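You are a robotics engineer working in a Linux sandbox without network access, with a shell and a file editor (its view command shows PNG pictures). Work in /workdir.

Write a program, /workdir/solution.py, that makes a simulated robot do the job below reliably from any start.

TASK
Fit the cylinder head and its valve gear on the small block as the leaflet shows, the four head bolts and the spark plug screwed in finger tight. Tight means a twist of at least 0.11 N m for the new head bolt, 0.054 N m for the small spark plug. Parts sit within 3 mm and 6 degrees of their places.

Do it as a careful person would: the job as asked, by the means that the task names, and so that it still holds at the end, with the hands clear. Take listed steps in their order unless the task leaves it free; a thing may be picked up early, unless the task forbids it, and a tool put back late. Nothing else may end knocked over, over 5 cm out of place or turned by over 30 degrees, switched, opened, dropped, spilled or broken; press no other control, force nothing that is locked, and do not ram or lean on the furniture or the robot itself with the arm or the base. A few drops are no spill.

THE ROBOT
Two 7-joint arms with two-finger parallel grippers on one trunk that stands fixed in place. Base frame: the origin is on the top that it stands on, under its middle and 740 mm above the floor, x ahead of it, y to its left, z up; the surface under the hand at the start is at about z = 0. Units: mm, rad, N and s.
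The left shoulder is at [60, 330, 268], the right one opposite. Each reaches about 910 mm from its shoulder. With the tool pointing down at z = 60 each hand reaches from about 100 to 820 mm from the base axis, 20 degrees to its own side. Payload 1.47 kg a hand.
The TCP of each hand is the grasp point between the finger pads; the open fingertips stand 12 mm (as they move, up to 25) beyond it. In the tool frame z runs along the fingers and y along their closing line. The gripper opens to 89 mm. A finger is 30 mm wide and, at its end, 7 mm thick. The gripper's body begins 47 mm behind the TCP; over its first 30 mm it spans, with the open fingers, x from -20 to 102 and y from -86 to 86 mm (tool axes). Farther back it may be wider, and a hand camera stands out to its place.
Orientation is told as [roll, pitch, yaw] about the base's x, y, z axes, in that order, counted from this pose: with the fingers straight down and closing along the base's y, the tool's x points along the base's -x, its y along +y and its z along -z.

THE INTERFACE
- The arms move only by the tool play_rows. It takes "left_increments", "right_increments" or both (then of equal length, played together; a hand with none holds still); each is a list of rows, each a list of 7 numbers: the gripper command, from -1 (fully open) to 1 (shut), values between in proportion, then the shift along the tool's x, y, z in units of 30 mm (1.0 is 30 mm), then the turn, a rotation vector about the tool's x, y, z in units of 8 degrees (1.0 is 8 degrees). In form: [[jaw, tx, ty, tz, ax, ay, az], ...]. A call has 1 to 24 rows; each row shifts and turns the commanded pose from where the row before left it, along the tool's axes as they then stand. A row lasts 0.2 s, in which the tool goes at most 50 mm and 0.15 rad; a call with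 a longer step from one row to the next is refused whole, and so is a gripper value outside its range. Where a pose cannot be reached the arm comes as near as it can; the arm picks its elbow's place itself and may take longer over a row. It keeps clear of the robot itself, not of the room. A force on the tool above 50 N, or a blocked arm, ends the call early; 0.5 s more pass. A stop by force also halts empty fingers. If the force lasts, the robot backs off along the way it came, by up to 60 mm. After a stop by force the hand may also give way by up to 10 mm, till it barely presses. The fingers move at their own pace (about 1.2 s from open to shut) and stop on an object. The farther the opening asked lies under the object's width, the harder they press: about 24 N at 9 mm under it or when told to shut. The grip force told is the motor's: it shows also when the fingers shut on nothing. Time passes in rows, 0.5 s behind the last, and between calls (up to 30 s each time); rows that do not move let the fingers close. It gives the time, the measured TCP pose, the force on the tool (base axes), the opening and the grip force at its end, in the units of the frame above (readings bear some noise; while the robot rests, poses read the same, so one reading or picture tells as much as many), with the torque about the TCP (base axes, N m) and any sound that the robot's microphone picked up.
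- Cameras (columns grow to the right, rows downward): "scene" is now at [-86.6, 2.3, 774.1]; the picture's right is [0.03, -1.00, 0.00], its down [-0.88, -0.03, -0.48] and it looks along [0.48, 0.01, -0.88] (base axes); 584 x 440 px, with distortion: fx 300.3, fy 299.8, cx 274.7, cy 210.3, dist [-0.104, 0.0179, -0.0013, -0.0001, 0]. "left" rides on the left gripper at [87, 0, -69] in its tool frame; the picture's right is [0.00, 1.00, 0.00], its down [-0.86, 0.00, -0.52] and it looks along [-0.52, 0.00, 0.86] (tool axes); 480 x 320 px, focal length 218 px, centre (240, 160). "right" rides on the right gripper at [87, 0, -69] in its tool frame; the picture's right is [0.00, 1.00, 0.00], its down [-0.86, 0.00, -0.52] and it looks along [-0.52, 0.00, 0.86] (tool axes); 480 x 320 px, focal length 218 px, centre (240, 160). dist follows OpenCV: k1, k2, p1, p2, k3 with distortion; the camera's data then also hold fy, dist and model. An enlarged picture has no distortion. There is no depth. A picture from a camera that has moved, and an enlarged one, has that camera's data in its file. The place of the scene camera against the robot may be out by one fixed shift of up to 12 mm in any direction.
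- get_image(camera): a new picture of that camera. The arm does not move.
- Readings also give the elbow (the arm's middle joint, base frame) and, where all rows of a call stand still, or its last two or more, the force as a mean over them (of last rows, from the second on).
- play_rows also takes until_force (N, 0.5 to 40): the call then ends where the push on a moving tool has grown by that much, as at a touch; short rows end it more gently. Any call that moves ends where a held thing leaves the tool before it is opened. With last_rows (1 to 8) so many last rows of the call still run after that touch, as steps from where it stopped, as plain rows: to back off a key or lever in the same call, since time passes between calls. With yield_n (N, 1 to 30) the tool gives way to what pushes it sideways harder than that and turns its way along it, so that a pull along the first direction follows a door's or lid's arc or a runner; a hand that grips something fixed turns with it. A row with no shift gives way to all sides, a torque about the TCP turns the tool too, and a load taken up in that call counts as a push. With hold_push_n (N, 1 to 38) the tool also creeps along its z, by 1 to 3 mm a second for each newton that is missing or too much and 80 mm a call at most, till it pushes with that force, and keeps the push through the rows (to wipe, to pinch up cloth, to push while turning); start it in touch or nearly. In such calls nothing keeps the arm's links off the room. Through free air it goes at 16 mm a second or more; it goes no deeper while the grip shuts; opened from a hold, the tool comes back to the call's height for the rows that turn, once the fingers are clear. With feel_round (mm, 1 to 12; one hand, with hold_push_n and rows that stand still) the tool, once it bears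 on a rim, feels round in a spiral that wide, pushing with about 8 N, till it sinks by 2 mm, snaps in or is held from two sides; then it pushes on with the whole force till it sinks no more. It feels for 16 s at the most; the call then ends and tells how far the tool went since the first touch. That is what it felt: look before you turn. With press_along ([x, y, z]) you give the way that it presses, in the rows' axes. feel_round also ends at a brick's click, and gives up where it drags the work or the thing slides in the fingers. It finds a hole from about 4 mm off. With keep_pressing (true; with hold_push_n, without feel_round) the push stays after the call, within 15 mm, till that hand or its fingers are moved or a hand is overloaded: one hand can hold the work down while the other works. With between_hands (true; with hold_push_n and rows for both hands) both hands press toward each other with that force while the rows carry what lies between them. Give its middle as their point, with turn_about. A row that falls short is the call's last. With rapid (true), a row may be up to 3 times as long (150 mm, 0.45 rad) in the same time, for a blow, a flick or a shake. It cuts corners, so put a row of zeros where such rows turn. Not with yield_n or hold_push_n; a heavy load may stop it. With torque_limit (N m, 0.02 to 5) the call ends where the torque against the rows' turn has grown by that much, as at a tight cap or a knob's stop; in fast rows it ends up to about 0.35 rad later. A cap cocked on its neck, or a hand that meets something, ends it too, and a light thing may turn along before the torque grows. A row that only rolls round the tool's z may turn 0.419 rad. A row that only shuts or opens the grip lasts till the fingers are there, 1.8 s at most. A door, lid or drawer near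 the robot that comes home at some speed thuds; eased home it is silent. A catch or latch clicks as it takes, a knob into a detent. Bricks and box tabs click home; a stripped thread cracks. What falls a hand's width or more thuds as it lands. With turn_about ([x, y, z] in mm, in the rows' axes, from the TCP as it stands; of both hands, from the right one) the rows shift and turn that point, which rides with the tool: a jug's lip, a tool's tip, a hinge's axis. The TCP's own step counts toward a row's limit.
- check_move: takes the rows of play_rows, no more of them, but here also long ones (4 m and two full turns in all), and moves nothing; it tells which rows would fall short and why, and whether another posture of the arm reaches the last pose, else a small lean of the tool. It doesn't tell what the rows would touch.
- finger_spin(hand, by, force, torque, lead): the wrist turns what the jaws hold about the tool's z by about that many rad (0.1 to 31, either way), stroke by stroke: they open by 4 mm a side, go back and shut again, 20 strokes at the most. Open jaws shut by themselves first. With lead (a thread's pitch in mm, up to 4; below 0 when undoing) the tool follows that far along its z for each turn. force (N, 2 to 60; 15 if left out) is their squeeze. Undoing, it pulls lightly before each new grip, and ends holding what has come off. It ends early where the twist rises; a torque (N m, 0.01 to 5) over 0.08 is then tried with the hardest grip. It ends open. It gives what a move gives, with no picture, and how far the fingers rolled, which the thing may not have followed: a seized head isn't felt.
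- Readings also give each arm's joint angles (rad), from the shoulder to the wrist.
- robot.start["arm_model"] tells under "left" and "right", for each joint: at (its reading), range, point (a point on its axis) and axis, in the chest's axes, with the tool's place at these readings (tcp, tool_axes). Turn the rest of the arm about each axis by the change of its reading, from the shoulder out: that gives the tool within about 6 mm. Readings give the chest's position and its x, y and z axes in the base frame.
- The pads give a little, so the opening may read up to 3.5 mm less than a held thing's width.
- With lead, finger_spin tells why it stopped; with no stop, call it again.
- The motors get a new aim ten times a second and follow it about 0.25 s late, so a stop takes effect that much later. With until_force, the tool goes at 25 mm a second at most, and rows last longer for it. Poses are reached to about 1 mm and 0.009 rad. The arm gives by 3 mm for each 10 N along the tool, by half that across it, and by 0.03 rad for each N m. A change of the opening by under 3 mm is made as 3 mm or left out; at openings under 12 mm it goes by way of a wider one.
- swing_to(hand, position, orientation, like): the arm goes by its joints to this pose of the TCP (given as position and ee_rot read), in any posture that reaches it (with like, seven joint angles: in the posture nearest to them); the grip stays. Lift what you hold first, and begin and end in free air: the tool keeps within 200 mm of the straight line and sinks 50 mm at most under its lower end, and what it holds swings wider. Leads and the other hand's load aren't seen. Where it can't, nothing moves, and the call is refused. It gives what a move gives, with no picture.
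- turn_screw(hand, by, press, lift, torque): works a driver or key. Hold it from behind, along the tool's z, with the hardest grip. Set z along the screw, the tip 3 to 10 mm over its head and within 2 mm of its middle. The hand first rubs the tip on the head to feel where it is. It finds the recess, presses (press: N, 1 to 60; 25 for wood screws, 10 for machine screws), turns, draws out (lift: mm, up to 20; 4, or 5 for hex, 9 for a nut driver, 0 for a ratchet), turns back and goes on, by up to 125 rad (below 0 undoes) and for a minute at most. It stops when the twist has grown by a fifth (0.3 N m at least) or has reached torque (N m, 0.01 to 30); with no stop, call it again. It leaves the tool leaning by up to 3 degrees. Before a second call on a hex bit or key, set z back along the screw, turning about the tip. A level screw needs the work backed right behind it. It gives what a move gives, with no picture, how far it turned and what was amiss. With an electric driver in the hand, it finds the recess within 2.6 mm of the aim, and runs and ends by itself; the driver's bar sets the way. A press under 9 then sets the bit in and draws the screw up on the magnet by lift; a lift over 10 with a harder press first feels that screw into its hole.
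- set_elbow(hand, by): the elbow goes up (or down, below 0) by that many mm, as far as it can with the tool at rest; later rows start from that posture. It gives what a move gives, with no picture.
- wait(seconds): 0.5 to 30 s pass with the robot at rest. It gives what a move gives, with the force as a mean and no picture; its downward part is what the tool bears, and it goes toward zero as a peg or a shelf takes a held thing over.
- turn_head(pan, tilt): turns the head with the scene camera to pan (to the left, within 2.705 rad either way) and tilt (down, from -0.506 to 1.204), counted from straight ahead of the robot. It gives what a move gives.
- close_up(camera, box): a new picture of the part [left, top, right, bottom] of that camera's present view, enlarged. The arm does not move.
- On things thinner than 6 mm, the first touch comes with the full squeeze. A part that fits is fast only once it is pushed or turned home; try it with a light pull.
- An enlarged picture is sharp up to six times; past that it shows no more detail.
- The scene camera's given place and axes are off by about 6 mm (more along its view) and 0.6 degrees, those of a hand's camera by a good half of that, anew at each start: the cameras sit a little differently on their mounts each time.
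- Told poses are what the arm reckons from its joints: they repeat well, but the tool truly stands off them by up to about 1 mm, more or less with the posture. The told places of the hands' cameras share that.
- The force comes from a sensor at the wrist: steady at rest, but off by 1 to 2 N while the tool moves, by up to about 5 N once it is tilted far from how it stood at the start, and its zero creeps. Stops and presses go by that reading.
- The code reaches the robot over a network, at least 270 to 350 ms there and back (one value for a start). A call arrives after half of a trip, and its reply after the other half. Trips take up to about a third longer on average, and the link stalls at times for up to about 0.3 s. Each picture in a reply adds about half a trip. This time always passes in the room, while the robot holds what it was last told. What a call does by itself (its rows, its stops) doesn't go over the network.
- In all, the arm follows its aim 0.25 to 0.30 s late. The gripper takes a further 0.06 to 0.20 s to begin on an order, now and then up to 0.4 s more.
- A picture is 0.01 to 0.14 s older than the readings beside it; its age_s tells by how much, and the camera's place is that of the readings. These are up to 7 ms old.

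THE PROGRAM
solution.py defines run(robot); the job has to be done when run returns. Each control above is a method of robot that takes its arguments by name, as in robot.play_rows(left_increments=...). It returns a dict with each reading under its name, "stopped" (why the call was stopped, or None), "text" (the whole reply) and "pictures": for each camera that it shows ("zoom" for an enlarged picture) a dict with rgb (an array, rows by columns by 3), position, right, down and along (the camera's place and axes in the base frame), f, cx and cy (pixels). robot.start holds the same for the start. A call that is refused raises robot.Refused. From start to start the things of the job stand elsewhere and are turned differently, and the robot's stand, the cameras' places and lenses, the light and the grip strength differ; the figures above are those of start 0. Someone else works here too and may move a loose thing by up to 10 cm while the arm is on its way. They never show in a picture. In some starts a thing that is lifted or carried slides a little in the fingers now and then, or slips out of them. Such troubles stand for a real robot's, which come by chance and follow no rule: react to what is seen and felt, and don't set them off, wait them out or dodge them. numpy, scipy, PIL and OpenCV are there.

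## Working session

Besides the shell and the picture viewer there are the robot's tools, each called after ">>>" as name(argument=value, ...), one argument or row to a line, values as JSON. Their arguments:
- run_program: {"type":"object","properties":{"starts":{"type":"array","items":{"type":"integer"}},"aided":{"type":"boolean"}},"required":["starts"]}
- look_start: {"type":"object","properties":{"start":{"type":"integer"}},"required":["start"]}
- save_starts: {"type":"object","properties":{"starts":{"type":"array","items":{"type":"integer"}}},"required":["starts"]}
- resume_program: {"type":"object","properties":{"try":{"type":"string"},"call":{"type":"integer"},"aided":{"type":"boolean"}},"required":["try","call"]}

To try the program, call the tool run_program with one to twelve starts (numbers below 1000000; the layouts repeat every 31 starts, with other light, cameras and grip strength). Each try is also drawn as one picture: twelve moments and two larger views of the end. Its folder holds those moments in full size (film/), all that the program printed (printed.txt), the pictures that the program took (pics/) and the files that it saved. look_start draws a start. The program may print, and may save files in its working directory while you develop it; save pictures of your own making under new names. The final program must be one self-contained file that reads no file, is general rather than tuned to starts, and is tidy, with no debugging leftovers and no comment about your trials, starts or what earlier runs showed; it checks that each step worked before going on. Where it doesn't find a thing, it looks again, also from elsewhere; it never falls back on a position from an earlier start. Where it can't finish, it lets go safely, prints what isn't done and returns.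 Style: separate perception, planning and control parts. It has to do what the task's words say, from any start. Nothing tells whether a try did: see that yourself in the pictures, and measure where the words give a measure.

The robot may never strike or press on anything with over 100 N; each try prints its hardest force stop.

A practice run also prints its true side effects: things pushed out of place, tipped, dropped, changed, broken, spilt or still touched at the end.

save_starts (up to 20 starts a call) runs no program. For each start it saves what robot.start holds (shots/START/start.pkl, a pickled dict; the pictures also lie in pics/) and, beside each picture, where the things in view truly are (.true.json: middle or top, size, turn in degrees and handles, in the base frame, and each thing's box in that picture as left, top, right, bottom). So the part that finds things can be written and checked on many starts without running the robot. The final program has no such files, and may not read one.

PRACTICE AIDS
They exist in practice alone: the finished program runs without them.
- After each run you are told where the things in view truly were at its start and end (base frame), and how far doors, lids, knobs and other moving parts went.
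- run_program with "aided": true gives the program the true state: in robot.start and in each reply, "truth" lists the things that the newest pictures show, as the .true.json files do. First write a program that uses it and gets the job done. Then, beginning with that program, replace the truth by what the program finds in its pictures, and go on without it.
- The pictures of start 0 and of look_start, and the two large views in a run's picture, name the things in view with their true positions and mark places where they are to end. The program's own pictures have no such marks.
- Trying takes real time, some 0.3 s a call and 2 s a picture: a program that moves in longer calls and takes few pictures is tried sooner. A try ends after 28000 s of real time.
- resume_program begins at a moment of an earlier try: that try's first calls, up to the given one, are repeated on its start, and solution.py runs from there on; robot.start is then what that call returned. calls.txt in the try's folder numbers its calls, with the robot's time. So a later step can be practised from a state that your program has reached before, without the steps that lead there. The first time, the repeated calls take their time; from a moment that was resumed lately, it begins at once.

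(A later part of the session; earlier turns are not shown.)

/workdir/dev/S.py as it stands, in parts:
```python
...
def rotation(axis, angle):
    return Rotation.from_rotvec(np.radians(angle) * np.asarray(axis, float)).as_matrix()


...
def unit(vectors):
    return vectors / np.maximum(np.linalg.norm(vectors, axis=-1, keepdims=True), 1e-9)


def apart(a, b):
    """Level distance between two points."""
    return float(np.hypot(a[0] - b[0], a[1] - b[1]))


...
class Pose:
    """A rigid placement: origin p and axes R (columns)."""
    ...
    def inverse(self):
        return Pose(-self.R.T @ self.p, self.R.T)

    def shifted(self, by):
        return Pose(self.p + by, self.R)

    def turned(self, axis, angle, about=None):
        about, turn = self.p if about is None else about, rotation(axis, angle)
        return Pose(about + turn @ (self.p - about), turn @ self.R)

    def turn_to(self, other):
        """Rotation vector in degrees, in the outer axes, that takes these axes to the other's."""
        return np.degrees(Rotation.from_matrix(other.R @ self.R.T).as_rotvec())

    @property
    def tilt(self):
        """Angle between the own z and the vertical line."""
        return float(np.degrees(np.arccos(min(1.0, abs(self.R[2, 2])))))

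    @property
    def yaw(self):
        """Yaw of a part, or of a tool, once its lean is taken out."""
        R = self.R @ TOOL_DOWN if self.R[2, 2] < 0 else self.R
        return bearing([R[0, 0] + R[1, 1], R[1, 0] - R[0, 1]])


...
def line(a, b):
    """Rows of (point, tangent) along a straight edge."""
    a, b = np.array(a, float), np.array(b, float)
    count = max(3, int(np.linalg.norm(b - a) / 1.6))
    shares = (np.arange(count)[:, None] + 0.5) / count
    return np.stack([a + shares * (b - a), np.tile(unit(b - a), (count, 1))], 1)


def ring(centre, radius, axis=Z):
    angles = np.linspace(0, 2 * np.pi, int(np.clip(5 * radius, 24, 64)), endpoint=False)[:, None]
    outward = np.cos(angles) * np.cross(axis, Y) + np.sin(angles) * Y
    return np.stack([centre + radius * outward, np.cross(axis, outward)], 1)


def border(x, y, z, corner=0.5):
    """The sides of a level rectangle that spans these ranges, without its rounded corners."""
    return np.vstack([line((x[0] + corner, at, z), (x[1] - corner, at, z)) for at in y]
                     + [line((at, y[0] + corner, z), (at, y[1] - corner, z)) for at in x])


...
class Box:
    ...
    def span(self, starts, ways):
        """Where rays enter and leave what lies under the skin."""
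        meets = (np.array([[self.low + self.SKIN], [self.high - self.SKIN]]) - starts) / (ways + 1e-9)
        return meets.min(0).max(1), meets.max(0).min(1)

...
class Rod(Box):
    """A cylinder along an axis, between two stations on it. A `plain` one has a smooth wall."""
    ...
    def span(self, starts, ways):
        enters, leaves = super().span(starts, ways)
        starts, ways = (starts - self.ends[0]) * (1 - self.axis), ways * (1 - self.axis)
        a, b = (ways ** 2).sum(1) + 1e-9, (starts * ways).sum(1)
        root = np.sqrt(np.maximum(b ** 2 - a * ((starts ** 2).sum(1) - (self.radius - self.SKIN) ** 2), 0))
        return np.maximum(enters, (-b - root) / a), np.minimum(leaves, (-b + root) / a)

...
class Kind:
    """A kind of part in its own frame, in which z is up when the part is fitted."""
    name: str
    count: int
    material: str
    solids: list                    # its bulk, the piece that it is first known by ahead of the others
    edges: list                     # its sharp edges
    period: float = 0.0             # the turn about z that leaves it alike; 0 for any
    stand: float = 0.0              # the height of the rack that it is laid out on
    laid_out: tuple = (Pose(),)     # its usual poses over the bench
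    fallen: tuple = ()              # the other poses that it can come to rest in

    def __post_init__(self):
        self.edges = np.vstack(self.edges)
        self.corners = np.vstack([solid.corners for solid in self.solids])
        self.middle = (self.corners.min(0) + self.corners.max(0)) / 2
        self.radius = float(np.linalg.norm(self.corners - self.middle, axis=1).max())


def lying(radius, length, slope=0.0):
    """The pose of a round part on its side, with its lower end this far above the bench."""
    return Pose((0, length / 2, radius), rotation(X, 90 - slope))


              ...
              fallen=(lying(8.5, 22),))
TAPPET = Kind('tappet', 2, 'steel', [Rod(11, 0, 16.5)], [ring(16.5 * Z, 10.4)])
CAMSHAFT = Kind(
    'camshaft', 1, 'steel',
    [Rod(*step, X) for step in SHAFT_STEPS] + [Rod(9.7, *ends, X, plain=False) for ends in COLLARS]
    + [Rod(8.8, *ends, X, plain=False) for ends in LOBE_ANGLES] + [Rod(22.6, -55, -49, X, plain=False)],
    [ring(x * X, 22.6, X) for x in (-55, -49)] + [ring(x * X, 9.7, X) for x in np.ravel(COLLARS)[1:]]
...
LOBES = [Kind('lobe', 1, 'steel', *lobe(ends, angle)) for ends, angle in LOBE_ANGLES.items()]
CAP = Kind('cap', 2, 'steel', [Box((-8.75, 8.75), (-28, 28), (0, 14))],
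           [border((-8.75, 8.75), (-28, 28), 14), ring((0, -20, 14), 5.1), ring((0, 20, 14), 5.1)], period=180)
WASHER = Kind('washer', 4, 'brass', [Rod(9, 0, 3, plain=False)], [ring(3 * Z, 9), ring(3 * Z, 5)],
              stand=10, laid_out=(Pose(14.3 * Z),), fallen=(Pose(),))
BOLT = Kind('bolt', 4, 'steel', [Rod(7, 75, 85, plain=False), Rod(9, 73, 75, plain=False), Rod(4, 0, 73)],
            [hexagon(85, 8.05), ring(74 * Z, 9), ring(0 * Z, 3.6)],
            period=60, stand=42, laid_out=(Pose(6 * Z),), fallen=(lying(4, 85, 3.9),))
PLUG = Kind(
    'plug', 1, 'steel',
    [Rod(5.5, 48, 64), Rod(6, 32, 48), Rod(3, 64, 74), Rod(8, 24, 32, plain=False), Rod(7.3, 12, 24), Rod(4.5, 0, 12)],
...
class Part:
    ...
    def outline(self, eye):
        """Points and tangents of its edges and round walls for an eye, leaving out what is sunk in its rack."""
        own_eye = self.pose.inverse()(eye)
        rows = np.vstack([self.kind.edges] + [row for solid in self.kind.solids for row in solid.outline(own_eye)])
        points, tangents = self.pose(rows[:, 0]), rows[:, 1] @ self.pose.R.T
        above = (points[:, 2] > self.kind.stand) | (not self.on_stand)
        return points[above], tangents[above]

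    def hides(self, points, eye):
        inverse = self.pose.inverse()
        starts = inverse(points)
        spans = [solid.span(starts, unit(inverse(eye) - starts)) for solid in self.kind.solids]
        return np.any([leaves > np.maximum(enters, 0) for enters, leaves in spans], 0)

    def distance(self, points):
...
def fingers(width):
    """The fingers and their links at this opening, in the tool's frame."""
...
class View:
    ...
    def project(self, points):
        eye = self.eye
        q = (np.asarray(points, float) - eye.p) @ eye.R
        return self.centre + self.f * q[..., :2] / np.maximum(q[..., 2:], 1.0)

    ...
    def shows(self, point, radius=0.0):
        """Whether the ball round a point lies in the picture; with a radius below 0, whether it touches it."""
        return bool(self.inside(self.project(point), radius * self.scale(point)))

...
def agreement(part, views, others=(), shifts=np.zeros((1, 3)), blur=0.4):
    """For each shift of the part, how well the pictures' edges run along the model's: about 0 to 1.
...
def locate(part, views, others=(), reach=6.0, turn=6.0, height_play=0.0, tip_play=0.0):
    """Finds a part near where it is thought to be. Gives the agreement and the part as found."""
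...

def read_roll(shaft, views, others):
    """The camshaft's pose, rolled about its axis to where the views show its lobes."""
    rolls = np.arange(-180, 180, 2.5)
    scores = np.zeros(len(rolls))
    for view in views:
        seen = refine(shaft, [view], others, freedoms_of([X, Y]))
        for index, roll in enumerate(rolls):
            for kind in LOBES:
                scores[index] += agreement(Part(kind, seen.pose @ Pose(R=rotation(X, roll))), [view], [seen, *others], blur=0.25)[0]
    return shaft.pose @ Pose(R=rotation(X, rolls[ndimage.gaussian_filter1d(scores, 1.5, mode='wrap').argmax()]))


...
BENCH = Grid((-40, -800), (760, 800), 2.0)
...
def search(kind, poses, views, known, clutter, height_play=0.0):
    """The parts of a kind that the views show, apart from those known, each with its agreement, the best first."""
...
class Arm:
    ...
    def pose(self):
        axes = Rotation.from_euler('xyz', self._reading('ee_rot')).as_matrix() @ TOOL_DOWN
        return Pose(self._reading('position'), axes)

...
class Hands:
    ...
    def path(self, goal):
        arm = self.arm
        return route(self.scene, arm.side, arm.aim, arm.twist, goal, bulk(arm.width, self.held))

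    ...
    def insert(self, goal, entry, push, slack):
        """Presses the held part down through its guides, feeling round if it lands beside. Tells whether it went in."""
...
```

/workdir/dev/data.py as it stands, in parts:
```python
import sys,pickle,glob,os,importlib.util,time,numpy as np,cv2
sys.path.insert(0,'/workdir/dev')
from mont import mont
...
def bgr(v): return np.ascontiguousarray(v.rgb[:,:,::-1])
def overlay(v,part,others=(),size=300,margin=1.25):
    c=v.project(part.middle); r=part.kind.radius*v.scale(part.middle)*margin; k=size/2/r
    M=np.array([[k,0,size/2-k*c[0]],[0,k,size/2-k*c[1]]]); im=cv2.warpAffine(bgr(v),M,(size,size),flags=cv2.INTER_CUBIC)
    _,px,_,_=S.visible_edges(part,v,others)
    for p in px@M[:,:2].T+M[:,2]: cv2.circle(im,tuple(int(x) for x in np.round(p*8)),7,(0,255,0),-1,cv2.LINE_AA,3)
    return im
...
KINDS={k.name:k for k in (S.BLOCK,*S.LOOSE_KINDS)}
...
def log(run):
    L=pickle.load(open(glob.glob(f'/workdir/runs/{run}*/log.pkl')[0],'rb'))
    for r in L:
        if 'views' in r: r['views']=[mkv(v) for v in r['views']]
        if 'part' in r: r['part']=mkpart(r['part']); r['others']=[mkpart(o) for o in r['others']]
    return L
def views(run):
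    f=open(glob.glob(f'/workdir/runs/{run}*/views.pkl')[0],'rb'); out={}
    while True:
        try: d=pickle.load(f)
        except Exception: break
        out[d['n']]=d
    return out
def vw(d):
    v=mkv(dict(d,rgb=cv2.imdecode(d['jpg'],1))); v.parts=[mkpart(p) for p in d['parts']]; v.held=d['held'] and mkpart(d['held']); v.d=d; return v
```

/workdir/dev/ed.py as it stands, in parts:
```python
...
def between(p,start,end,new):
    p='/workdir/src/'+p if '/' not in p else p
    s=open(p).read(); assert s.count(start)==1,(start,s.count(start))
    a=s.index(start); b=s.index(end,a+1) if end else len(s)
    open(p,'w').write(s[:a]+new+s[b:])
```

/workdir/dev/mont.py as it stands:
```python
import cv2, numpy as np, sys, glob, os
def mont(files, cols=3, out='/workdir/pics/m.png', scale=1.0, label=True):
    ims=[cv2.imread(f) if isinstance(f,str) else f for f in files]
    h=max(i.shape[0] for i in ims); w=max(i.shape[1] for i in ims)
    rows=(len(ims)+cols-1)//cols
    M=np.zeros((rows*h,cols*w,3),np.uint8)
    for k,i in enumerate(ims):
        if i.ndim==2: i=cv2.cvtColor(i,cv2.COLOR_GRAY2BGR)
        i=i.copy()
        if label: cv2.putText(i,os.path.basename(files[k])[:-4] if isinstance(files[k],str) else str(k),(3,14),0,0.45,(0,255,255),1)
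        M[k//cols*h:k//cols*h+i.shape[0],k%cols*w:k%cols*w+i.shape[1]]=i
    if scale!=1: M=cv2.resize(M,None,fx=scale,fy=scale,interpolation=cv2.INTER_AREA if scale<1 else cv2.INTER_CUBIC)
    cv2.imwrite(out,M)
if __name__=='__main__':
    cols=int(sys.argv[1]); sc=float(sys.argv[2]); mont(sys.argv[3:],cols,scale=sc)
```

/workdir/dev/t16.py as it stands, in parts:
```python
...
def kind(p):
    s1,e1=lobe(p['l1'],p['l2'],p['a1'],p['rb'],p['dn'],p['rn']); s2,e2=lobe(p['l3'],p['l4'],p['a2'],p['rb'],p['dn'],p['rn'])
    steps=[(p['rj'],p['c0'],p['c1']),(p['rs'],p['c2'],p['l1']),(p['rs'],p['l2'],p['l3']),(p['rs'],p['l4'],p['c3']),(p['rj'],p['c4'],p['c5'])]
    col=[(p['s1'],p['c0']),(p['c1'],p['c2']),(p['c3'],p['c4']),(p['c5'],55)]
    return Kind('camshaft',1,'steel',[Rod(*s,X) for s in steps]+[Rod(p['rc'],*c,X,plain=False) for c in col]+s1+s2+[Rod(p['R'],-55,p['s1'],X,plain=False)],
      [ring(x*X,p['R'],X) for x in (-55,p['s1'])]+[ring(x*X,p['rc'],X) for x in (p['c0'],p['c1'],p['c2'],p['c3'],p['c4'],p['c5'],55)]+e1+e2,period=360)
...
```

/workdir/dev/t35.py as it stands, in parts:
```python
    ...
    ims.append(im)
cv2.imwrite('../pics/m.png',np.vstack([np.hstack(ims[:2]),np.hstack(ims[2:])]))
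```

>>> run_program(
  starts=[2,3,10],
  aided=true,
)

```text
start 2: the program ran to its end; ended at 520 s after 405 calls; force stops 0; side effects: none; picture: runs/031_start2/film.png
truly, at the start (base frame, mm): head dowel middle [428.0, 192.0, 12.0], turned -41.0 degrees; head dowel middle [379.0, -101.0, 12.0], turned 125.0 degrees; head gasket middle [411.0, 388.0, 15.0], turned -72.0 degrees; small cylinder head middle [226.0, 356.0, 23.0], turned -20.0 degrees; valve spring middle [606.0, -74.0, 11.0], turned 20.0 degrees; bucket tappet middle [216.0, 151.0, 8.0], turned 69.0 degrees; valve spring middle [191.0, -48.0, 11.0], turned -168.0 degrees; bucket tappet middle [406.0, -170.0, 8.0], turned 49.0 degrees; camshaft cap middle [465.0, 642.0, 7.0], turned -37.0 degrees; camshaft cap middle [552.0, 491.0, 7.0], turned 44.0 degrees; head washer middle [421.0, 109.0, 16.0], turned -102.0 degrees; head washer middle [412.0, 68.0, 16.0], turned -102.0 degrees; head washer middle [403.0, 27.0, 16.0], turned -102.0 degrees; head washer middle [394.0, -14.0, 16.0], turned -102.0 degrees; new head bolt middle [486.0, 37.0, 49.0], turned -90.0 degrees; new head bolt middle [486.0, -11.0, 49.0], turned -73.0 degrees
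truly, at the end (base frame, mm): head dowel middle [428.0, 192.0, 12.0], turned -41.0 degrees; head dowel middle [379.0, -101.0, 12.0], turned 125.0 degrees; head gasket middle [411.0, 388.0, 15.0], turned -72.0 degrees; small cylinder head middle [226.0, 356.0, 23.0], turned -20.0 degrees; valve spring middle [606.0, -74.0, 11.0], turned 20.0 degrees; bucket tappet middle [216.0, 151.0, 8.0], turned 69.0 degrees; valve spring middle [191.0, -48.0, 11.0], turned -168.0 degrees; bucket tappet middle [164.0, 56.0, 11.0], turned -2.0 degrees; camshaft cap middle [180.0, -177.0, 7.0], turned 90.0 degrees; camshaft cap middle [552.0, 491.0, 7.0], turned 44.0 degrees; head washer middle [403.0, 27.0, 16.0], turned -102.0 degrees; new head bolt middle [486.0, 37.0, 49.0], turned -90.0 degrees; new head bolt middle [486.0, -11.0, 49.0], turned -73.0 degrees; new head bolt middle [486.0, -59.0, 49.0], turned -56.0 degrees; new head bolt middle [486.0, -107.0, 49.0], turned -39.0 degrees; small spark plug middle [297.0, -88.0, 43.0], turned -89.0 degrees

start 3: the program ran to its end; ended at 588 s after 454 calls; force stops 0; side effects: none; picture: runs/031_start3/film.png
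truly, at the start (base frame, mm): head dowel middle [467.0, -6.0, 12.0], turned 152.0 degrees; head dowel middle [356.0, -309.0, 12.0], turned 169.0 degrees; head gasket middle [394.0, 242.0, 15.0], turned -108.0 degrees; small cylinder head middle [172.0, -38.0, 23.0], turned 6.0 degrees; valve spring middle [198.0, 79.0, 11.0], turned -143.0 degrees; bucket tappet middle [317.0, -146.0, 8.0], turned 89.0 degrees; valve spring middle [441.0, 86.0, 11.0], turned 122.0 degrees; bucket tappet middle [349.0, -274.0, 8.0], turned -98.0 degrees; short camshaft middle [231.0, 465.0, 17.0], turned -79.0 degrees; camshaft cap middle [530.0, 394.0, 7.0], turned -74.0 degrees; camshaft cap middle [269.0, 300.0, 7.0], turned -107.0 degrees; head washer middle [414.0, -138.0, 16.0], turned -92.0 degrees; head washer middle [412.0, -180.0, 16.0], turned -92.0 degrees; head washer middle [411.0, -222.0, 16.0], turned -92.0 degrees; head washer middle [410.0, -264.0, 16.0], turned -92.0 degrees; new head bolt middle [499.0, -84.0, 49.0], turned -92.0 degrees
truly, at the end (base frame, mm): head dowel middle [467.0, -6.0, 12.0], turned 152.0 degrees; head dowel middle [356.0, -309.0, 12.0], turned 169.0 degrees; head gasket middle [394.0, 242.0, 15.0], turned -108.0 degrees; small cylinder head middle [172.0, -38.0, 23.0], turned 6.0 degrees; valve spring middle [198.0, 79.0, 11.0], turned -143.0 degrees; bucket tappet middle [184.0, 183.0, 11.0], turned 89.0 degrees; valve spring middle [441.0, 86.0, 11.0], turned 122.0 degrees; bucket tappet middle [324.0, -242.0, 8.0], turned 166.0 degrees; camshaft cap middle [464.0, 502.0, 9.0], turned -150.0 degrees; camshaft cap middle [554.0, 400.0, 9.0], turned 0.0 degrees; head washer middle [414.0, -138.0, 16.0], turned -92.0 degrees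; head washer middle [412.0, -180.0, 16.0], turned -92.0 degrees; head washer middle [411.0, -222.0, 16.0], turned -92.0 degrees; head washer middle [410.0, -264.0, 16.0], turned -92.0 degrees; new head bolt middle [499.0, -84.0, 49.0], turned -92.0 degrees; new head bolt middle [498.0, -132.0, 49.0], turned -75.0 degrees

start 10: the program ran to its end; ended at 556 s after 423 calls; force stops 0; side effects: none; picture: runs/031_start10/film.png
truly, at the start (base frame, mm): head dowel middle [445.0, -204.0, 12.0], turned -122.0 degrees; head dowel middle [472.0, -652.0, 12.0], turned 51.0 degrees; head gasket middle [431.0, 5.0, 15.0], turned -80.0 degrees; small cylinder head middle [123.0, -80.0, 23.0], turned 67.0 degrees; valve spring middle [197.0, -269.0, 11.0], turned -85.0 degrees; bucket tappet middle [560.0, -568.0, 8.0], turned -76.0 degrees; valve spring middle [238.0, -222.0, 11.0], turned 124.0 degrees; short camshaft middle [218.0, 208.0, 17.0], turned -117.0 degrees; camshaft cap middle [428.0, -138.0, 7.0], turned -151.0 degrees; camshaft cap middle [570.0, 122.0, 7.0], turned -8.0 degrees; head washer middle [430.0, -361.0, 16.0], turned -98.0 degrees; head washer middle [424.0, -403.0, 16.0], turned -98.0 degrees; head washer middle [418.0, -445.0, 16.0], turned -98.0 degrees; head washer middle [413.0, -486.0, 16.0], turned -98.0 degrees; new head bolt middle [498.0, -358.0, 49.0], turned -91.0 degrees; new head bolt middle [496.0, -406.0, 49.0], turned -74.0 degrees
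truly, at the end (base frame, mm): head dowel middle [445.0, -204.0, 12.0], turned -122.0 degrees; head gasket middle [431.0, 5.0, 15.0], turned -80.0 degrees; small cylinder head middle [123.0, -80.0, 23.0], turned 67.0 degrees; valve spring middle [197.0, -269.0, 11.0], turned -85.0 degrees; bucket tappet middle [275.0, -23.0, 11.0], turned -24.0 degrees; valve spring middle [238.0, -222.0, 11.0], turned 124.0 degrees; bucket tappet middle [206.0, -490.0, 8.0], turned 46.0 degrees; short camshaft middle [218.0, 208.0, 17.0], turned -117.0 degrees; camshaft cap middle [223.0, -624.0, 7.0], turned -61.0 degrees; camshaft cap middle [571.0, 133.0, 7.0], turned -6.0 degrees; head washer middle [430.0, -361.0, 16.0], turned -98.0 degrees; head washer middle [424.0, -403.0, 16.0], turned -98.0 degrees; head washer middle [418.0, -445.0, 16.0], turned -98.0 degrees; head washer middle [413.0, -486.0, 16.0], turned -98.0 degrees; new head bolt middle [498.0, -358.0, 49.0], turned -91.0 degrees; new head bolt middle [496.0, -406.0, 49.0], turned -74.0 degrees
```

```bash
cd /workdir; for s in 2 3 10; do echo == $s; grep -v "gripped\|lifted\|entry" runs/031_start$s/log.txt | cut -c1-200; done; cat > /tmp/v6.py <<'E'
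import sys,re; sys.path.insert(0,'/workdir/dev')
from data import *
from S import *
rows=[]
for s in (2,3,10):
    V=views(f'031_start{s}'); ims=[]
    for l in open(f'runs/031_start{s}/log.txt'):
        m=re.search(r'look #(\d+)',l)
        if m:
            im=bgr(vw(V[int(m[1])]))[20:300,100:380]; im=cv2.resize(im,(200,200),interpolation=cv2.INTER_AREA); cv2.putText(im,f'{s}:{m[1]}',(2,14),0,.5,(0,255,255),1); ims.append(im)
    while len(ims)<12: ims.append(np.zeros((200,200,3),np.uint8))
    rows+=[np.hstack(ims[:6]),np.hstack(ims[6:12])]
cv2.imwrite('pics/m.png',np.vstack(rows))
E
python3 /tmp/v6.py
```

```text
== 2
 117   139  143 bearings [('right', array([334.9, 179.5,   0. ]), -90.1), ('left', array([335. , 180.7,   0. ]), -90.1)] missing []
 117   139  144 no way
 121   176  152 look #61 cap (90,) [552.9 491.    7. ] true[-0.9  0.   0. ] t0
 125   181  154 look #62 cap (90,) [552.9 491.    7. ] true[-0.9  0.   0. ] t0
 129   187  156 look #63 cap (90,) [552.9 491.    7. ] true[-0.9  0.   0. ] t0
 141   196  162 seekviews #71
 145   205  166   examined #72 cap [464.5 642.2   7. ] true[ 0.5 -0.2  0. ] t0
 145   205  167 flip cap 90 left lean-35 cost92 [156.5   53.94   8.75]
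 161   237  183   lowered left=0.3 aside[-0.1  0.5]
 163   240  186 flip cap 180 left lean-24 cost151 [ 180. -180.   14.]
 177   267  198   lowered left=0.3 aside[-0.4 -0.8]
 183   275  201 look #79 cap (90, 180) [ 180. -180.    7.] true[ 0.  3. -0.] t180
 187   280  202 look #80 cap (90, 180) [ 180. -180.    7.] true[ 0.  3. -0.] t180
 191   287  204 look #81 cap (90, 180) [ 180. -180.    7.] true[ 0.  3. -0.] t180
 202   292  208 seekviews #89
 210   318  217   examined #90 tappet [ 406.  -170.5    8.2] true[ 0.   0.5 -0.2] t0
 210   318  218 flip tappet 90 right lean-24 cost100 [160.01  68.25  10.96]
 226   345  230   lowered left=0.1 aside[-0.2 -0.4]
 232   353  233 look #94 tappet (90,) [160.  60.  11.] true[ 4. -4.  0.] t90
 236   358  234 look #95 tappet (90,) [160.  60.  11.] true[ 4. -4.  0.] t90
 240   364  236 look #96 tappet (90,) [160.  60.  11.] true[ 4. -4.  0.] t90
 247   367  239    check_move r [] at[190.  82. 271.] STOP=None | right hand would fall short: row 9, 10 (row 9: the arm would meet the other arm; short by 5.0 mm and 0.14 rad; no clear posture reache
 253   371  241 seekviews #104
 260   392  248   examined #105 tappet [216.1 152.2   8.2] true[-0.1 -1.2 -0.2] t0
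 260   392  249 flip tappet 90 left lean-24 cost153 [464.12 252.85  10.96]
 262   398  250    play_rows l [] at[218. 140.  97.] STOP=None | left hand out of reach, approached as far as the arm can: row 7 (row 7: the arm would meet the robot's body; short by 14.0 mm and 0.105
 264   402  252    play_rows l [] at[217. 151.  81.] STOP=None | left hand out of reach, approached as far as the arm can: row 3 (row 3: the arm would meet the robot's body; short by 6.0 mm and 0.017 
 265   404  252 SETBACK the left arm did not get through
 402   509  306 sweep #193
 405   520  308 END ['fit a dowel', 'fit a dowel', 'fit a gasket', 'fit a head', 'fit a spring', 'fit a spring', 'fit a tappet', 'fit a tappet', 'fit a camshaft', 'fit a cap', 'fit a cap', 'fit a wash
== 3
 118   141  149 bearings [('right', array([334.8,  29.9,   0. ]), -90.1), ('left', array([336.4,  29.2,   0. ]), -90.1)] missing []
 122   178  159   examined #61 cap [531.  395.3   7. ] true[-1.  -1.3  0. ] t0
 122   178  160 flip cap 90 left lean35 cost172 [453.94 496.5    8.75]
 135   203  172   lowered left=-0.4 aside[ 0.5 -0.1]
 141   211  176 look #65 cap (90,) [460.  500.    8.8] true[4.  2.  0.2] t90
 145   216  177 look #66 cap (90,) [460.  500.    8.8] true[4.  2.  0.2] t90
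 149   222  179 look #67 cap (90,) [460.  500.    8.8] true[4.  2.  0.2] t90
 161   230  184 seekviews #75
 166   242  188   examined #76 cap [269.9 300.1   7. ] true[-0.9 -0.1  0. ] t0
 166   242  189 flip cap 90 left lean-35 cost104 [567.   400.     8.75]
 183   273  204   lowered left=0.6 aside[0.2 0.5]
 185   276  206 no way
 189   281  208 look #80 cap (90, 180) [560.  400.    8.8] true[-6.   0.   0.2] t90
 193   286  209 look #81 cap (90, 180) [560.  400.    8.8] true[-6.   0.   0.2] t90
 197   292  212 look #82 cap (90, 180) [560.  400.    8.8] true[-6.   0.   0.2] t90
 209   300  216 seekviews #90
 215   319  223   examined #91 tappet [ 317.1 -145.7    8.2] true[-0.1 -0.3 -0.2] t0
 215   319  224 flip tappet 90 right lean35 cost106 [171.75 180.01  10.96]
 232   348  236   lowered left=-0.2 aside[0.3 0.1]
 238   357  239 look #95 tappet (90,) [180. 180.  11.] true[4. 3. 0.] t90
 242   362  241 look #96 tappet (90,) [180. 180.  11.] true[4. 3. 0.] t90
 246   368  243 look #97 tappet (90,) [180. 180.  11.] true[4. 3. 0.] t90
 257   370  247 seekviews #105
 261   383  251   examined #106 tappet [ 348.3 -274.     8.2] true[ 0.7  0.  -0.2] t0
 261   383  252 flip tappet 90 right lean-35 cost94 [ 300.01 -151.75   10.96]
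 273   406  262   lowered left=0.3 aside[ 0.6 -0.5]
 275   410  266 flip tappet 180 right lean35 cost106 [ 319.99 -239.98   16.5 ]
 290   442  279   lowered left=0.1 aside[-0.  -0.1]
 296   451  282 look #113 tappet (90, 180) [ 320.  -240.     8.2] true[ 4.  -2.  -0.2] t180
 300   456  284 look #114 tappet (90, 180) [ 320.  -240.     8.2] true[ 4.  -2.  -0.2] t180
 304   463  287 look #115 tappet (90, 180) [ 320.  -240.     8.2] true[ 4.  -2.  -0.2] t180
 316   471  291 seekviews #123
 451   578  342 sweep #211
 454   588  345 END ['fit a dowel', 'fit a dowel', 'fit a gasket', 'fit a head', 'fit a spring', 'fit a spring', 'fit a tappet', 'fit a tappet', 'fit a camshaft', 'fit a cap', 'fit a cap', 'fit a wash
== 10
 117   141  153 bearings [('right', array([ 335. , -219.1,    0. ]), -90.0), ('left', array([ 335.1, -219.9,    0. ]), -90.0)] missing []
 122   183  165   examined #61 cap [569.8 122.1   7. ] true[ 0.2 -0.1 -0. ] t0
 122   183  166 flip cap 90 left lean35 cost181 [283.5    6.06   8.75]
 124   190  168    play_rows l [] at[589. 128. 271.] STOP=None | left hand out of reach, approached as far as the arm can: row 16 (row 16: the arm is stretched; short by 4.0 mm and 0.07 rad)
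 125   191  168    play_rows l [] at[588. 128. 273.] STOP=None | left hand out of reach, approached as far as the arm can: row 1 (row 1: the arm is stretched; short by 22.0 mm and 0.0 rad)
 126   192  169    play_rows l [] at[587. 128. 274.] STOP=None | left hand out of reach, approached as far as the arm can: row 1 (row 1: the arm is stretched; short by 24.0 mm and 0.0 rad)
 136   211  177    play_rows l [] at[573. 123. 187.] STOP=None | left hand out of reach, approached as far as the arm can: row 4 (row 4: the arm is stretched; short by 44.0 mm and 0.0 rad)
 137   212  177    play_rows l [] at[572. 122. 191.] STOP=None | left hand out of reach, approached as far as the arm can: row 1 (row 1: the arm is stretched; short by 21.0 mm and 0.0 rad)
 138   213  178    play_rows l [] at[572. 123. 192.] STOP=None | left hand out of reach, approached as far as the arm can: row 1 (row 1: the arm is stretched; short by 25.0 mm and 0.0 rad)
 139   214  179    play_rows l [] at[571. 124. 198.] STOP=None | left hand out of reach, approached as far as the arm can: row 1 (row 1: the arm is stretched; short by 34.0 mm and 0.0 rad)
 140   216  179    play_rows l [] at[569. 124. 205.] STOP=None | left hand out of reach, approached as far as the arm can: row 1 (row 1: the arm is stretched; short by 18.0 mm and 0.0 rad)
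 141   217  180    play_rows l [] at[569. 124. 206.] STOP=None | left hand out of reach, approached as far as the arm can: row 1 (row 1: the arm is stretched; short by 24.0 mm and 0.0 rad)
 141   217  180 SETBACK the left arm did not get through
 143   226  185    play_rows l ['hold_push_n', 'press_along'] at[571. 124. 118.] STOP=None | left hand out of reach, approached as far as the arm can: row 12 (row 12: joint 4 at its end (1 is at the s
 144   228  186    play_rows l ['hold_push_n', 'press_along'] at[572. 124. 107.] STOP=None | left hand out of reach, approached as far as the arm can: row 5 (row 5: joint 4 at its end (1 is at the sho
 145   230  187    play_rows l ['hold_push_n', 'press_along'] at[574. 124.  94.] STOP=None | left hand out of reach, approached as far as the arm can: row 6 (row 6: joint 4 at its end (1 is at the sho
 146   232  188    play_rows l ['hold_push_n', 'press_along'] at[575. 123.  79.] STOP=None | left hand out of reach, approached as far as the arm can: row 7 (row 7: joint 4 at its end (1 is at the sho
 146   232  188   lowered left=79.2 aside[ 6.3 -0.8]
 149   237  189    play_rows l [] at[571. 124. 199.] STOP=None | left hand out of reach, approached as far as the arm can: row 3 (row 3: the arm is stretched; short by 31.0 mm and 0.0 rad)
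 150   238  190    play_rows l [] at[571. 124. 202.] STOP=None | left hand out of reach, approached as far as the arm can: row 1 (row 1: the arm is stretched; short by 35.0 mm and 0.0 rad)
 151   239  190    play_rows l [] at[571. 124. 202.] STOP=None | left hand out of reach, approached as far as the arm can: row 1 (row 1: the arm is stretched; short by 37.0 mm and 0.0 rad)
 159   256  196   examined #64 cap [ 428.6 -136.4    7. ] true[-0.6 -1.6  0. ] t0
 159   256  196 flip cap 90 right lean24 cost568 [280.    -7.     8.75]
 175   284  210   lowered left=0.2 aside[-0.1  0.4]
 177   288  213 flip cap 180 right lean35 cost98 [ 220. -620.   14.]
 192   320  228   lowered left=0.3 aside[0.4 0. ]
 198   329  231 look #71 cap (90, 180) [ 220. -620.    7.] true[ 3. -4. -0.] t180
 202   334  233 look #72 cap (90, 180) [ 220. -620.    7.] true[ 3. -4. -0.] t180
 206   341  235 look #73 cap (90, 180) [ 220. -620.    7.] true[ 3. -4. -0.] t180
 218   349  240 seekviews #81
 222   358  243   examined #82 tappet [ 560.2 -566.9    8.2] true[-0.2 -1.1 -0.2] t0
 222   358  244 flip tappet 90 right lean-24 cost114 [284.13 -12.86  10.96]
 235   384  257   lowered left=0.2 aside[-0.1 -0.2]
 241   392  261 look #86 tappet (90,) [280. -20.  11.] true[-5. -3.  0.] t90
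 245   396  262 look #87 tappet (90,) [280. -20.  11.] true[-5. -3.  0.] t90
 249   402  264 look #88 tappet (90,) [280. -20.  11.] true[-5. -3.  0.] t90
 261   410  269 seekviews #96
 261   410  270 no way
 261   410  270 no way
 265   420  273 look #97 tappet (90, 180) [ 206.2 -488.6    8.2] true[-0.2 -1.4 -0.2] t0
 269   425  274 look #98 tappet (90, 180) [ 206.2 -488.6    8.2] true[-0.2 -1.4 -0.2] t0
 273   431  277 look #99 tappet (90, 180) [ 206.2 -488.6    8.2] true[-0.2 -1.4 -0.2] t0
 285   440  281 seekviews #107
 420   544  333 sweep #195
 423   556  335 END ['fit a dowel', 'fit a dowel', 'fit a gasket', 'fit a head', 'fit a spring', 'fit a spring', 'fit a tappet', 'fit a tappet', 'fit a camshaft', 'fit a cap', 'fit a cap', 'fit a wash
```

View /workdir/pics/m.png

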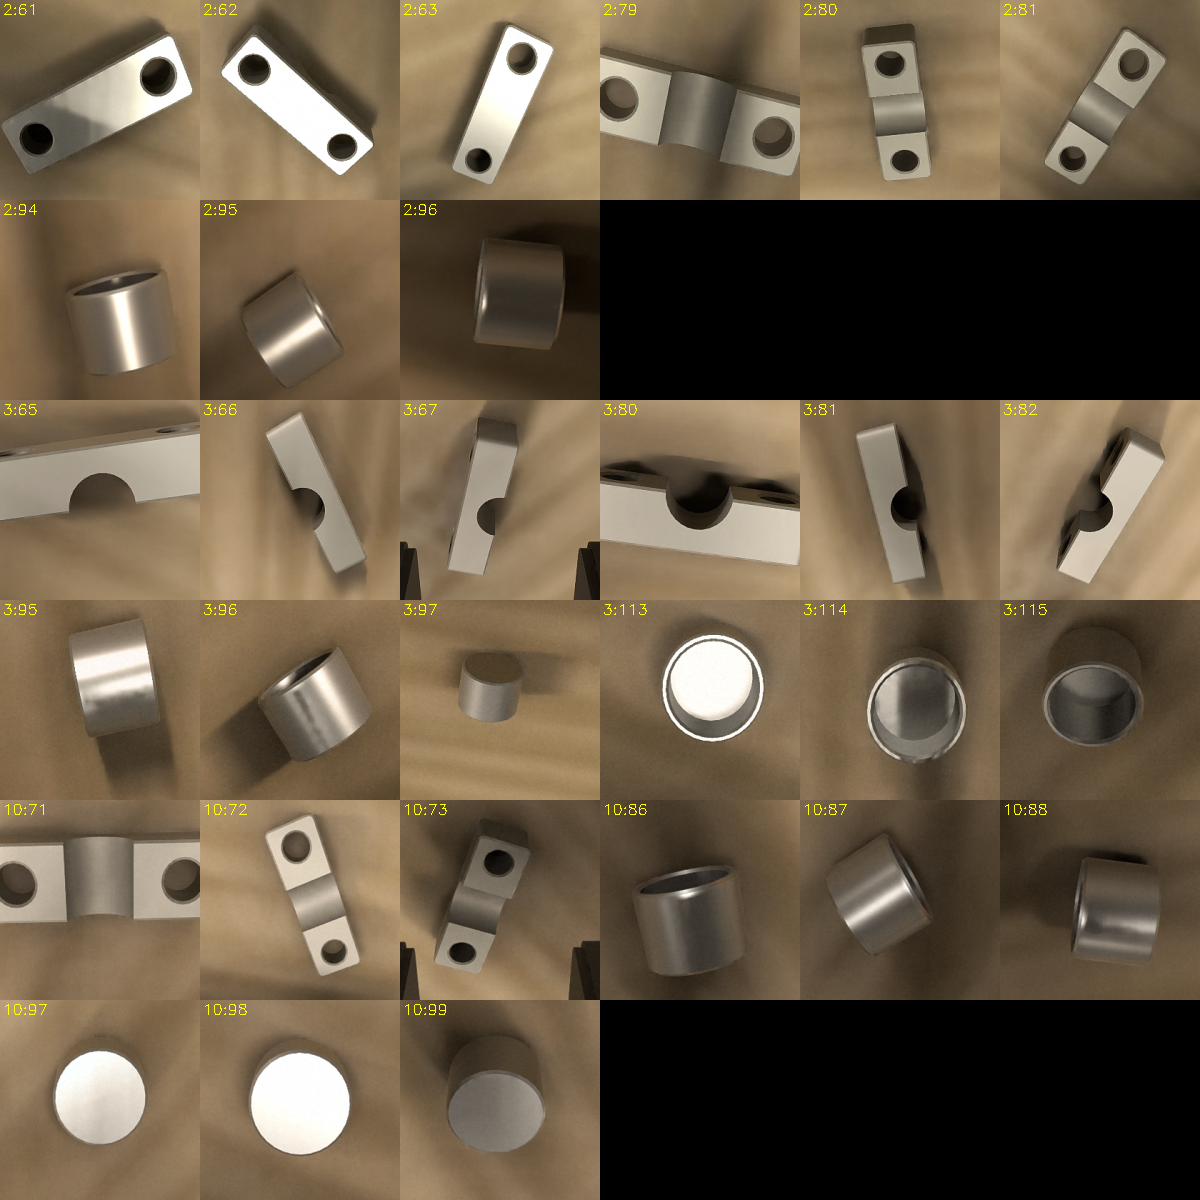

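```bash
cd /workdir; cat > /tmp/e1.py <<'E'
import sys; sys.path.insert(0,'/workdir/dev'); from ed import *
sub('b1_kit.py',("""    fallen: tuple = ()              # the other poses that it can come to rest in

    def __post_init__(self):
        self.edges = np.vstack(self.edges)
""","""    fallen: tuple = ()              # the other poses that it can come to rest in
    under_edges: tuple = ()         # further edges, that show in those poses
    hollow: Box = None              # what is cut out of its underside

    def __post_init__(self):
        self.edges, self.all_edges = np.vstack(self.edges), np.vstack([*self.edges, *self.under_edges])
"""),
("""TAPPET = Kind('tappet', 2, 'steel', [Rod(11, 0, 16.5)], [ring(16.5 * Z, 10.4)])
""","""TAPPET = Kind(
    'tappet', 2, 'steel', [Rod(11, 0, 16.5)], [ring(16.5 * Z, 10.4)],
    fallen=(lying(11, 16.5), Pose(16.5 * Z, rotation(X, 180))),
    under_edges=(ring(0 * Z, 11), ring(0 * Z, 9.7), ring(13.5 * Z, 9.7)), hollow=Rod(10.2, -1, 14))
"""),
("""CAP = Kind('cap', 2, 'steel', [Box((-8.75, 8.75), (-28, 28), (0, 14))],
           [border((-8.75, 8.75), (-28, 28), 14), ring((0, -20, 14), 5.1), ring((0, 20, 14), 5.1)], period=180)
""","""CAP = Kind(
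    'cap', 2, 'steel', [Box((-8.75, 8.75), (-28, 28), (0, 14))],
    [border((-8.75, 8.75), (-28, 28), 14), ring((0, -20, 14), 5.1), ring((0, 20, 14), 5.1)],
    period=180, fallen=(Pose(8.75 * Z, rotation(Y, 90)), Pose(14 * Z, rotation(Y, 180))),
    under_edges=(*(border((-8.75, 8.75), y, 0) for y in ((-28, -8.5), (8.5, 28))), ring(-20 * Y, 5.1), ring(20 * Y, 5.1),
                 *(arc[arc[:, 0, 2] > 0] for arc in (ring(x * X, 8.5, X) for x in (-8.75, 8.75))),
                 *(line((x, y, 0), (x, y, 14)) for x in (-8.5, 8.5) for y in (-27.7, 27.7))),
    hollow=Rod(9, -10, 10, X))
"""),
("""    @property
    def on_stand(self):
        usual = self.kind.laid_out[-1].p[2]
        return self.kind.stand > 0 and self.pose.R[2, 2] > 0.9 and abs(self.pose.p[2] - usual) < 4
""","""    @property
    def upright(self):
        return self.pose.R[2, 2] > 0.87

    @property
    def on_stand(self):
        return self.kind.stand > 0 and self.upright and abs(self.pose.p[2] - self.kind.laid_out[-1].p[2]) < 4
"""),
("""        rows = np.vstack([self.kind.edges] + [row""","""        edges = self.kind.edges if self.upright else self.kind.all_edges
        rows = np.vstack([edges] + [row"""),
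("""        starts = inverse(points)
        spans = [solid.span(starts, unit(inverse(eye) - starts)) for solid in self.kind.solids]
        return np.any([leaves > np.maximum(enters, 0) for enters, leaves in spans], 0)
""","""        rays = inverse(points), unit(inverse(eye) - inverse(points))
        enters, leaves = np.maximum(np.swapaxes([solid.span(*rays) for solid in self.kind.solids], 0, 1), 0)
        first, last = self.kind.hollow.span(*rays) if self.kind.hollow else (np.inf, 0)
        return np.any((leaves > enters) & ((first > enters) | (last < leaves)), 0)
"""))
E
python3 /tmp/e1.py; cat > /tmp/v7.py <<'E'
import sys,re; sys.path.insert(0,'/workdir/dev')
from data import *
from S import *
ims=[]
for s in (2,3,10):
    V=views(f'031_start{s}'); L=[]
    for l in open(f'runs/031_start{s}/log.txt'):
        m=re.search(r'look #(\d+) (\w+) .*?\) \[(.*?)\]',l)
        if m: L.append((int(m[1]),m[2],np.array(m[3].split(),float)))
    for i in range(0,len(L),3):
        vs=[vw(V[n]) for n,_,_ in L[i:i+3]]; kind=KINDS[L[i][1]]
        part=min((p for p in vs[0].parts if p.kind is kind),key=lambda p:apart(p.middle,L[i][2]))
        sc,part=locate(part,vs,[],9,20,height_play=0)
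        over=Part(kind,part.pose.turned(part.pose.R[:,1] if kind is CAP else part.pose.R[:,0],180,part.middle))
        print(s,L[i][0],kind.name,part.pose.R[2,2].round(),'all',round(sc,2),round(locate(over,vs,[],2)[0],2),[(round(locate(part,[v],[],2)[0],2),round(locate(over,[v],[],2)[0],2)) for v in vs])
        if not part.upright: ims+=[overlay(v,part,size=200) for v in vs]
while len(ims)%6: ims.append(ims[0]*0)
cv2.imwrite('pics/m.png',np.vstack([np.hstack(ims[i:i+6]) for i in range(0,len(ims),6)]))
E
python3 /tmp/v7.py
```

```text
2 61 cap 1.0 all 0.97 0.67 [(0.97, 0.65), (0.98, 0.61), (0.97, 0.78)]
2 79 cap -1.0 all 0.74 0.79 [(0.73, 0.76), (0.76, 0.83), (0.72, 0.79)]
2 94 tappet 0.0 all 0.53 0.55 [(0.63, 0.56), (0.54, 0.5), (0.71, 0.7)]
3 65 cap 0.0 all 0.61 0.39 [(0.68, 0.31), (0.7, 0.55), (0.66, 0.5)]
3 80 cap 0.0 all 0.7 0.47 [(0.68, 0.5), (0.75, 0.51), (0.72, 0.51)]
3 95 tappet 0.0 all 0.59 0.6 [(0.62, 0.6), (0.71, 0.67), (0.77, 0.63)]
3 113 tappet -1.0 all 0.82 0.81 [(0.92, 0.94), (0.86, 0.79), (0.7, 0.78)]
10 71 cap -1.0 all 0.74 0.83 [(0.74, 0.8), (0.78, 0.91), (0.71, 0.77)]
10 86 tappet 0.0 all 0.56 0.57 [(0.62, 0.59), (0.56, 0.58), (0.54, 0.53)]
10 97 tappet 1.0 all 0.92 0.54 [(0.98, 0.55), (0.98, 0.52), (0.81, 0.52)]
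```

View /workdir/pics/m.png

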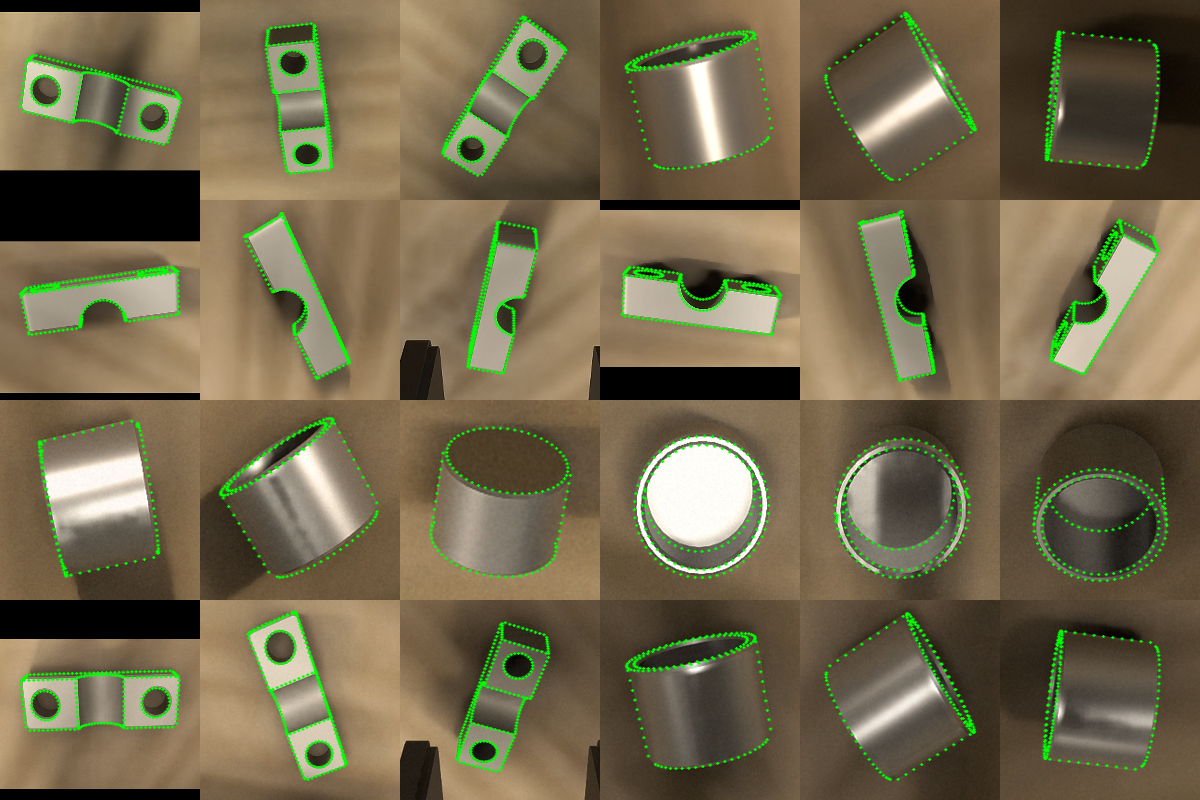

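```bash
cd /workdir; cat > /tmp/e1.py <<'E'
import sys; sys.path.insert(0,'/workdir/dev'); from ed import *
sub('b1_kit.py',("""    hollow: Box = None              # what is cut out of its underside
""","""    hollow: Box = None              # what is cut out of its underside
    hollow_edges: tuple = ()
"""),
("""        self.edges, self.all_edges = np.vstack(self.edges), np.vstack([*self.edges, *self.under_edges])
""","""        self.edges, self.all_edges = np.vstack(self.edges), np.vstack([*self.edges, *self.under_edges])
"""))
between('b1_kit.py',"TAPPET = Kind(","CAMSHAFT = Kind(","""TAPPET = Kind(
    'tappet', 2, 'steel', [Rod(11, 0, 16.5)], [ring(16.5 * Z, 10.4)],
    fallen=(lying(11, 16.5),), under_edges=(ring(0.2 * Z, 10.7),),
    hollow=Rod(10, -1, 15.5), hollow_edges=(ring(0 * Z, 9.4), ring(15 * Z, 9.4)))
""")
between('b1_kit.py',"    period=180, fallen=(Pose(8.75","WASHER = Kind(","""    period=180, fallen=(Pose(8.75 * Z, rotation(Y, 90)),),
    under_edges=(*(border((-8.75, 8.75), y, 0) for y in ((-28, -8.5), (8.5, 28))), ring(-20 * Y, 5.1), ring(20 * Y, 5.1),
                 *(line((x, y, 0), (x, y, 14)) for x in (-8.5, 8.5) for y in (-27.7, 27.7))),
    hollow=Rod(9, -10, 10, X),
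    hollow_edges=(*(arc[arc[:, 0, 2] > 0] for arc in (ring(x * X, 8.5, X) for x in (-8.75, 8.75))),
                  *(line((-8, y, 0), (8, y, 0)) for y in (-8.5, 8.5))))
""")
sub('c2_fit.py',("def read_roll(",'''def right_way_round(part, views, others):
    """A part with a hollow underside as it is thought to lie, or turned over if the views show the hollow there."""
    marks = replace(part.kind, edges=part.kind.hollow_edges, under_edges=())
    over = Part(part.kind, part.pose.turned(part.pose.R[:, int(part.kind is CAP)], 180, part.middle))
    as_thought, turned_over = (
        sum(agreement(Part(marks, locate(guess, [view], others, 1.5)[1].pose), [view], others, blur=0.2)[0] for view in views)
        / len(views) for guess in (part, over))
    print(round(as_thought,2),round(turned_over,2),end=' ')
    return over if turned_over > as_thought + 0.1 else part


def read_roll('''))
E
python3 /tmp/e1.py; cat > /tmp/v7.py <<'E'
import sys,re; sys.path.insert(0,'/workdir/dev')
from data import *
from S import *
ims=[]
for s in (2,3,10):
    V=views(f'031_start{s}'); L=[]
    for l in open(f'runs/031_start{s}/log.txt'):
        m=re.search(r'look #(\d+) (\w+) .*?\) \[(.*?)\]',l)
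        if m: L.append((int(m[1]),m[2],np.array(m[3].split(),float)))
    for i in range(0,len(L),3):
        vs=[vw(V[n]) for n,_,_ in L[i:i+3]]; kind=KINDS[L[i][1]]
        part=min((p for p in vs[0].parts if p.kind is kind),key=lambda p:apart(p.middle,L[i][2]))
        sc,part=locate(part,vs,[],9,20,height_play=0)
        print(s,L[i][0],kind.name,part.pose.R[2,2].round(),'all',round(sc,2),end=' : ')
        right_way_round(part,vs,[]); print('|',end='')
        for v in vs: right_way_round(part,[v],[]); print('|',end='')
        print()
        sv=[vw(V[n]) for n in range(L[i+2][0]+1,L[i+2][0]+9)]
        known=[p for p in sv[0].parts if apart(p.middle,part.middle)>20]
        t=time.time(); r=search(kind,kind.laid_out+kind.fallen,sv,known,np.zeros(BENCH.shape,bool))
        print('      seek',f'{time.time()-t:.0f}s',[(round(float(a),2),round(apart(p.middle,part.middle)),round(p.pose.tilt)) for a,p in r[:3]])
E
python3 /tmp/v7.py
```

```text
2 61 cap 1.0 all 0.97 : 0.5 0.24 |0.43 0.15 |0.12 0.11 |0.94 0.45 |
      seek 2s [(0.96, 0, 0), (0.05, 212, 90), (0.01, 229, 0)]
2 79 cap -1.0 all 0.83 : 0.29 0.35 |0.15 0.19 |0.39 0.66 |0.34 0.2 |
      seek 3s [(0.88, 1, 0), (0.36, 141, 0), (0.35, 200, 0)]
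2 94 tappet 0.0 all 0.58 : 0.55 0.67 |0.5 0.6 |0.4 0.58 |0.75 0.81 |
      seek 2s [(0.5, 169, 0), (0.36, 0, 0), (0.2, 152, 0)]
3 65 cap 0.0 all 0.6 : 0.47 0.06 |0.39 -0.08 |0.37 0.12 |0.66 0.14 |
      seek 3s [(0.63, 1, 90), (0.16, 232, 0), (0.09, 277, 90)]
3 80 cap 0.0 all 0.67 : 0.6 -0.06 |0.51 -0.03 |0.56 -0.02 |0.73 -0.13 |
      seek 3s [(0.64, 1, 90), (0.3, 212, 0), (0.16, 276, 0)]
3 95 tappet 0.0 all 0.65 : 0.42 0.59 |0.62 0.59 |0.63 0.86 |-0.0 0.32 |
      seek 2s [(0.79, 0, 90), (0.3, 249, 90), (0.11, 133, 90)]
3 113 tappet -1.0 all 0.83 : 0.6 0.21 |0.85 0.0 |0.51 0.0 |0.44 0.63 |
      seek 2s [(0.82, 1, 0), (0.18, 184, 0), (0.14, 223, 90)]
10 71 cap -1.0 all 0.82 : 0.32 0.2 |0.15 0.06 |0.42 0.58 |0.4 -0.05 |
      seek 2s [(0.81, 0, 0)]
10 86 tappet 0.0 all 0.59 : 0.57 0.44 |0.52 0.01 |0.57 0.76 |0.63 0.56 |
      seek 2s [(0.29, 0, 0), (0.25, 189, 90), (0.1, 99, 90)]
10 97 tappet 1.0 all 0.92 : 0.7 0.14 |0.89 0.2 |0.58 0.09 |0.65 0.15 |
      seek 2s [(0.9, 0, 0), (0.21, 219, 90), (0.16, 104, 0)]
```

```bash
cd /workdir; cat > /tmp/v8.py <<'E'
import sys,re; sys.path.insert(0,'/workdir/dev')
from data import *
from S import *
ims=[]
for s,n in ((2,79),(10,71),(3,113),(2,94),(3,95)):
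    V=views(f'031_start{s}')
    vs=[vw(V[k]) for k in range(n,n+3)]; kind=CAP if n<90 else TAPPET
    part=min((p for p in vs[0].parts if p.kind is kind),key=lambda p:np.linalg.norm(vs[0].project(p.middle)-(240,160)))
    sc,part=locate(part,vs,[],9,20,height_play=0)
    marks = replace(part.kind, edges=part.kind.hollow_edges, under_edges=())
    ims+=[overlay(v,Part(marks,locate(part,[v],[],1.5)[1].pose),size=300,margin=.8 if kind is CAP else 1.1) for v in vs]
    if n in (94,):
        sv=[vw(V[k]) for k in range(n+3,n+11)]; ims+=[overlay(v,Part(fingers(3),part.pose.shifted(500*Z)),size=300) if 0 else cv2.resize(overlay(v,part,size=300,margin=3),(300,300)) for v in sv if v.shows(part.middle)][:1]
cv2.imwrite('pics/m.png',np.vstack([np.hstack(ims[i:i+4]) for i in range(0,16,4)]))
E
python3 /tmp/v8.py
```

```text
(no output)
```

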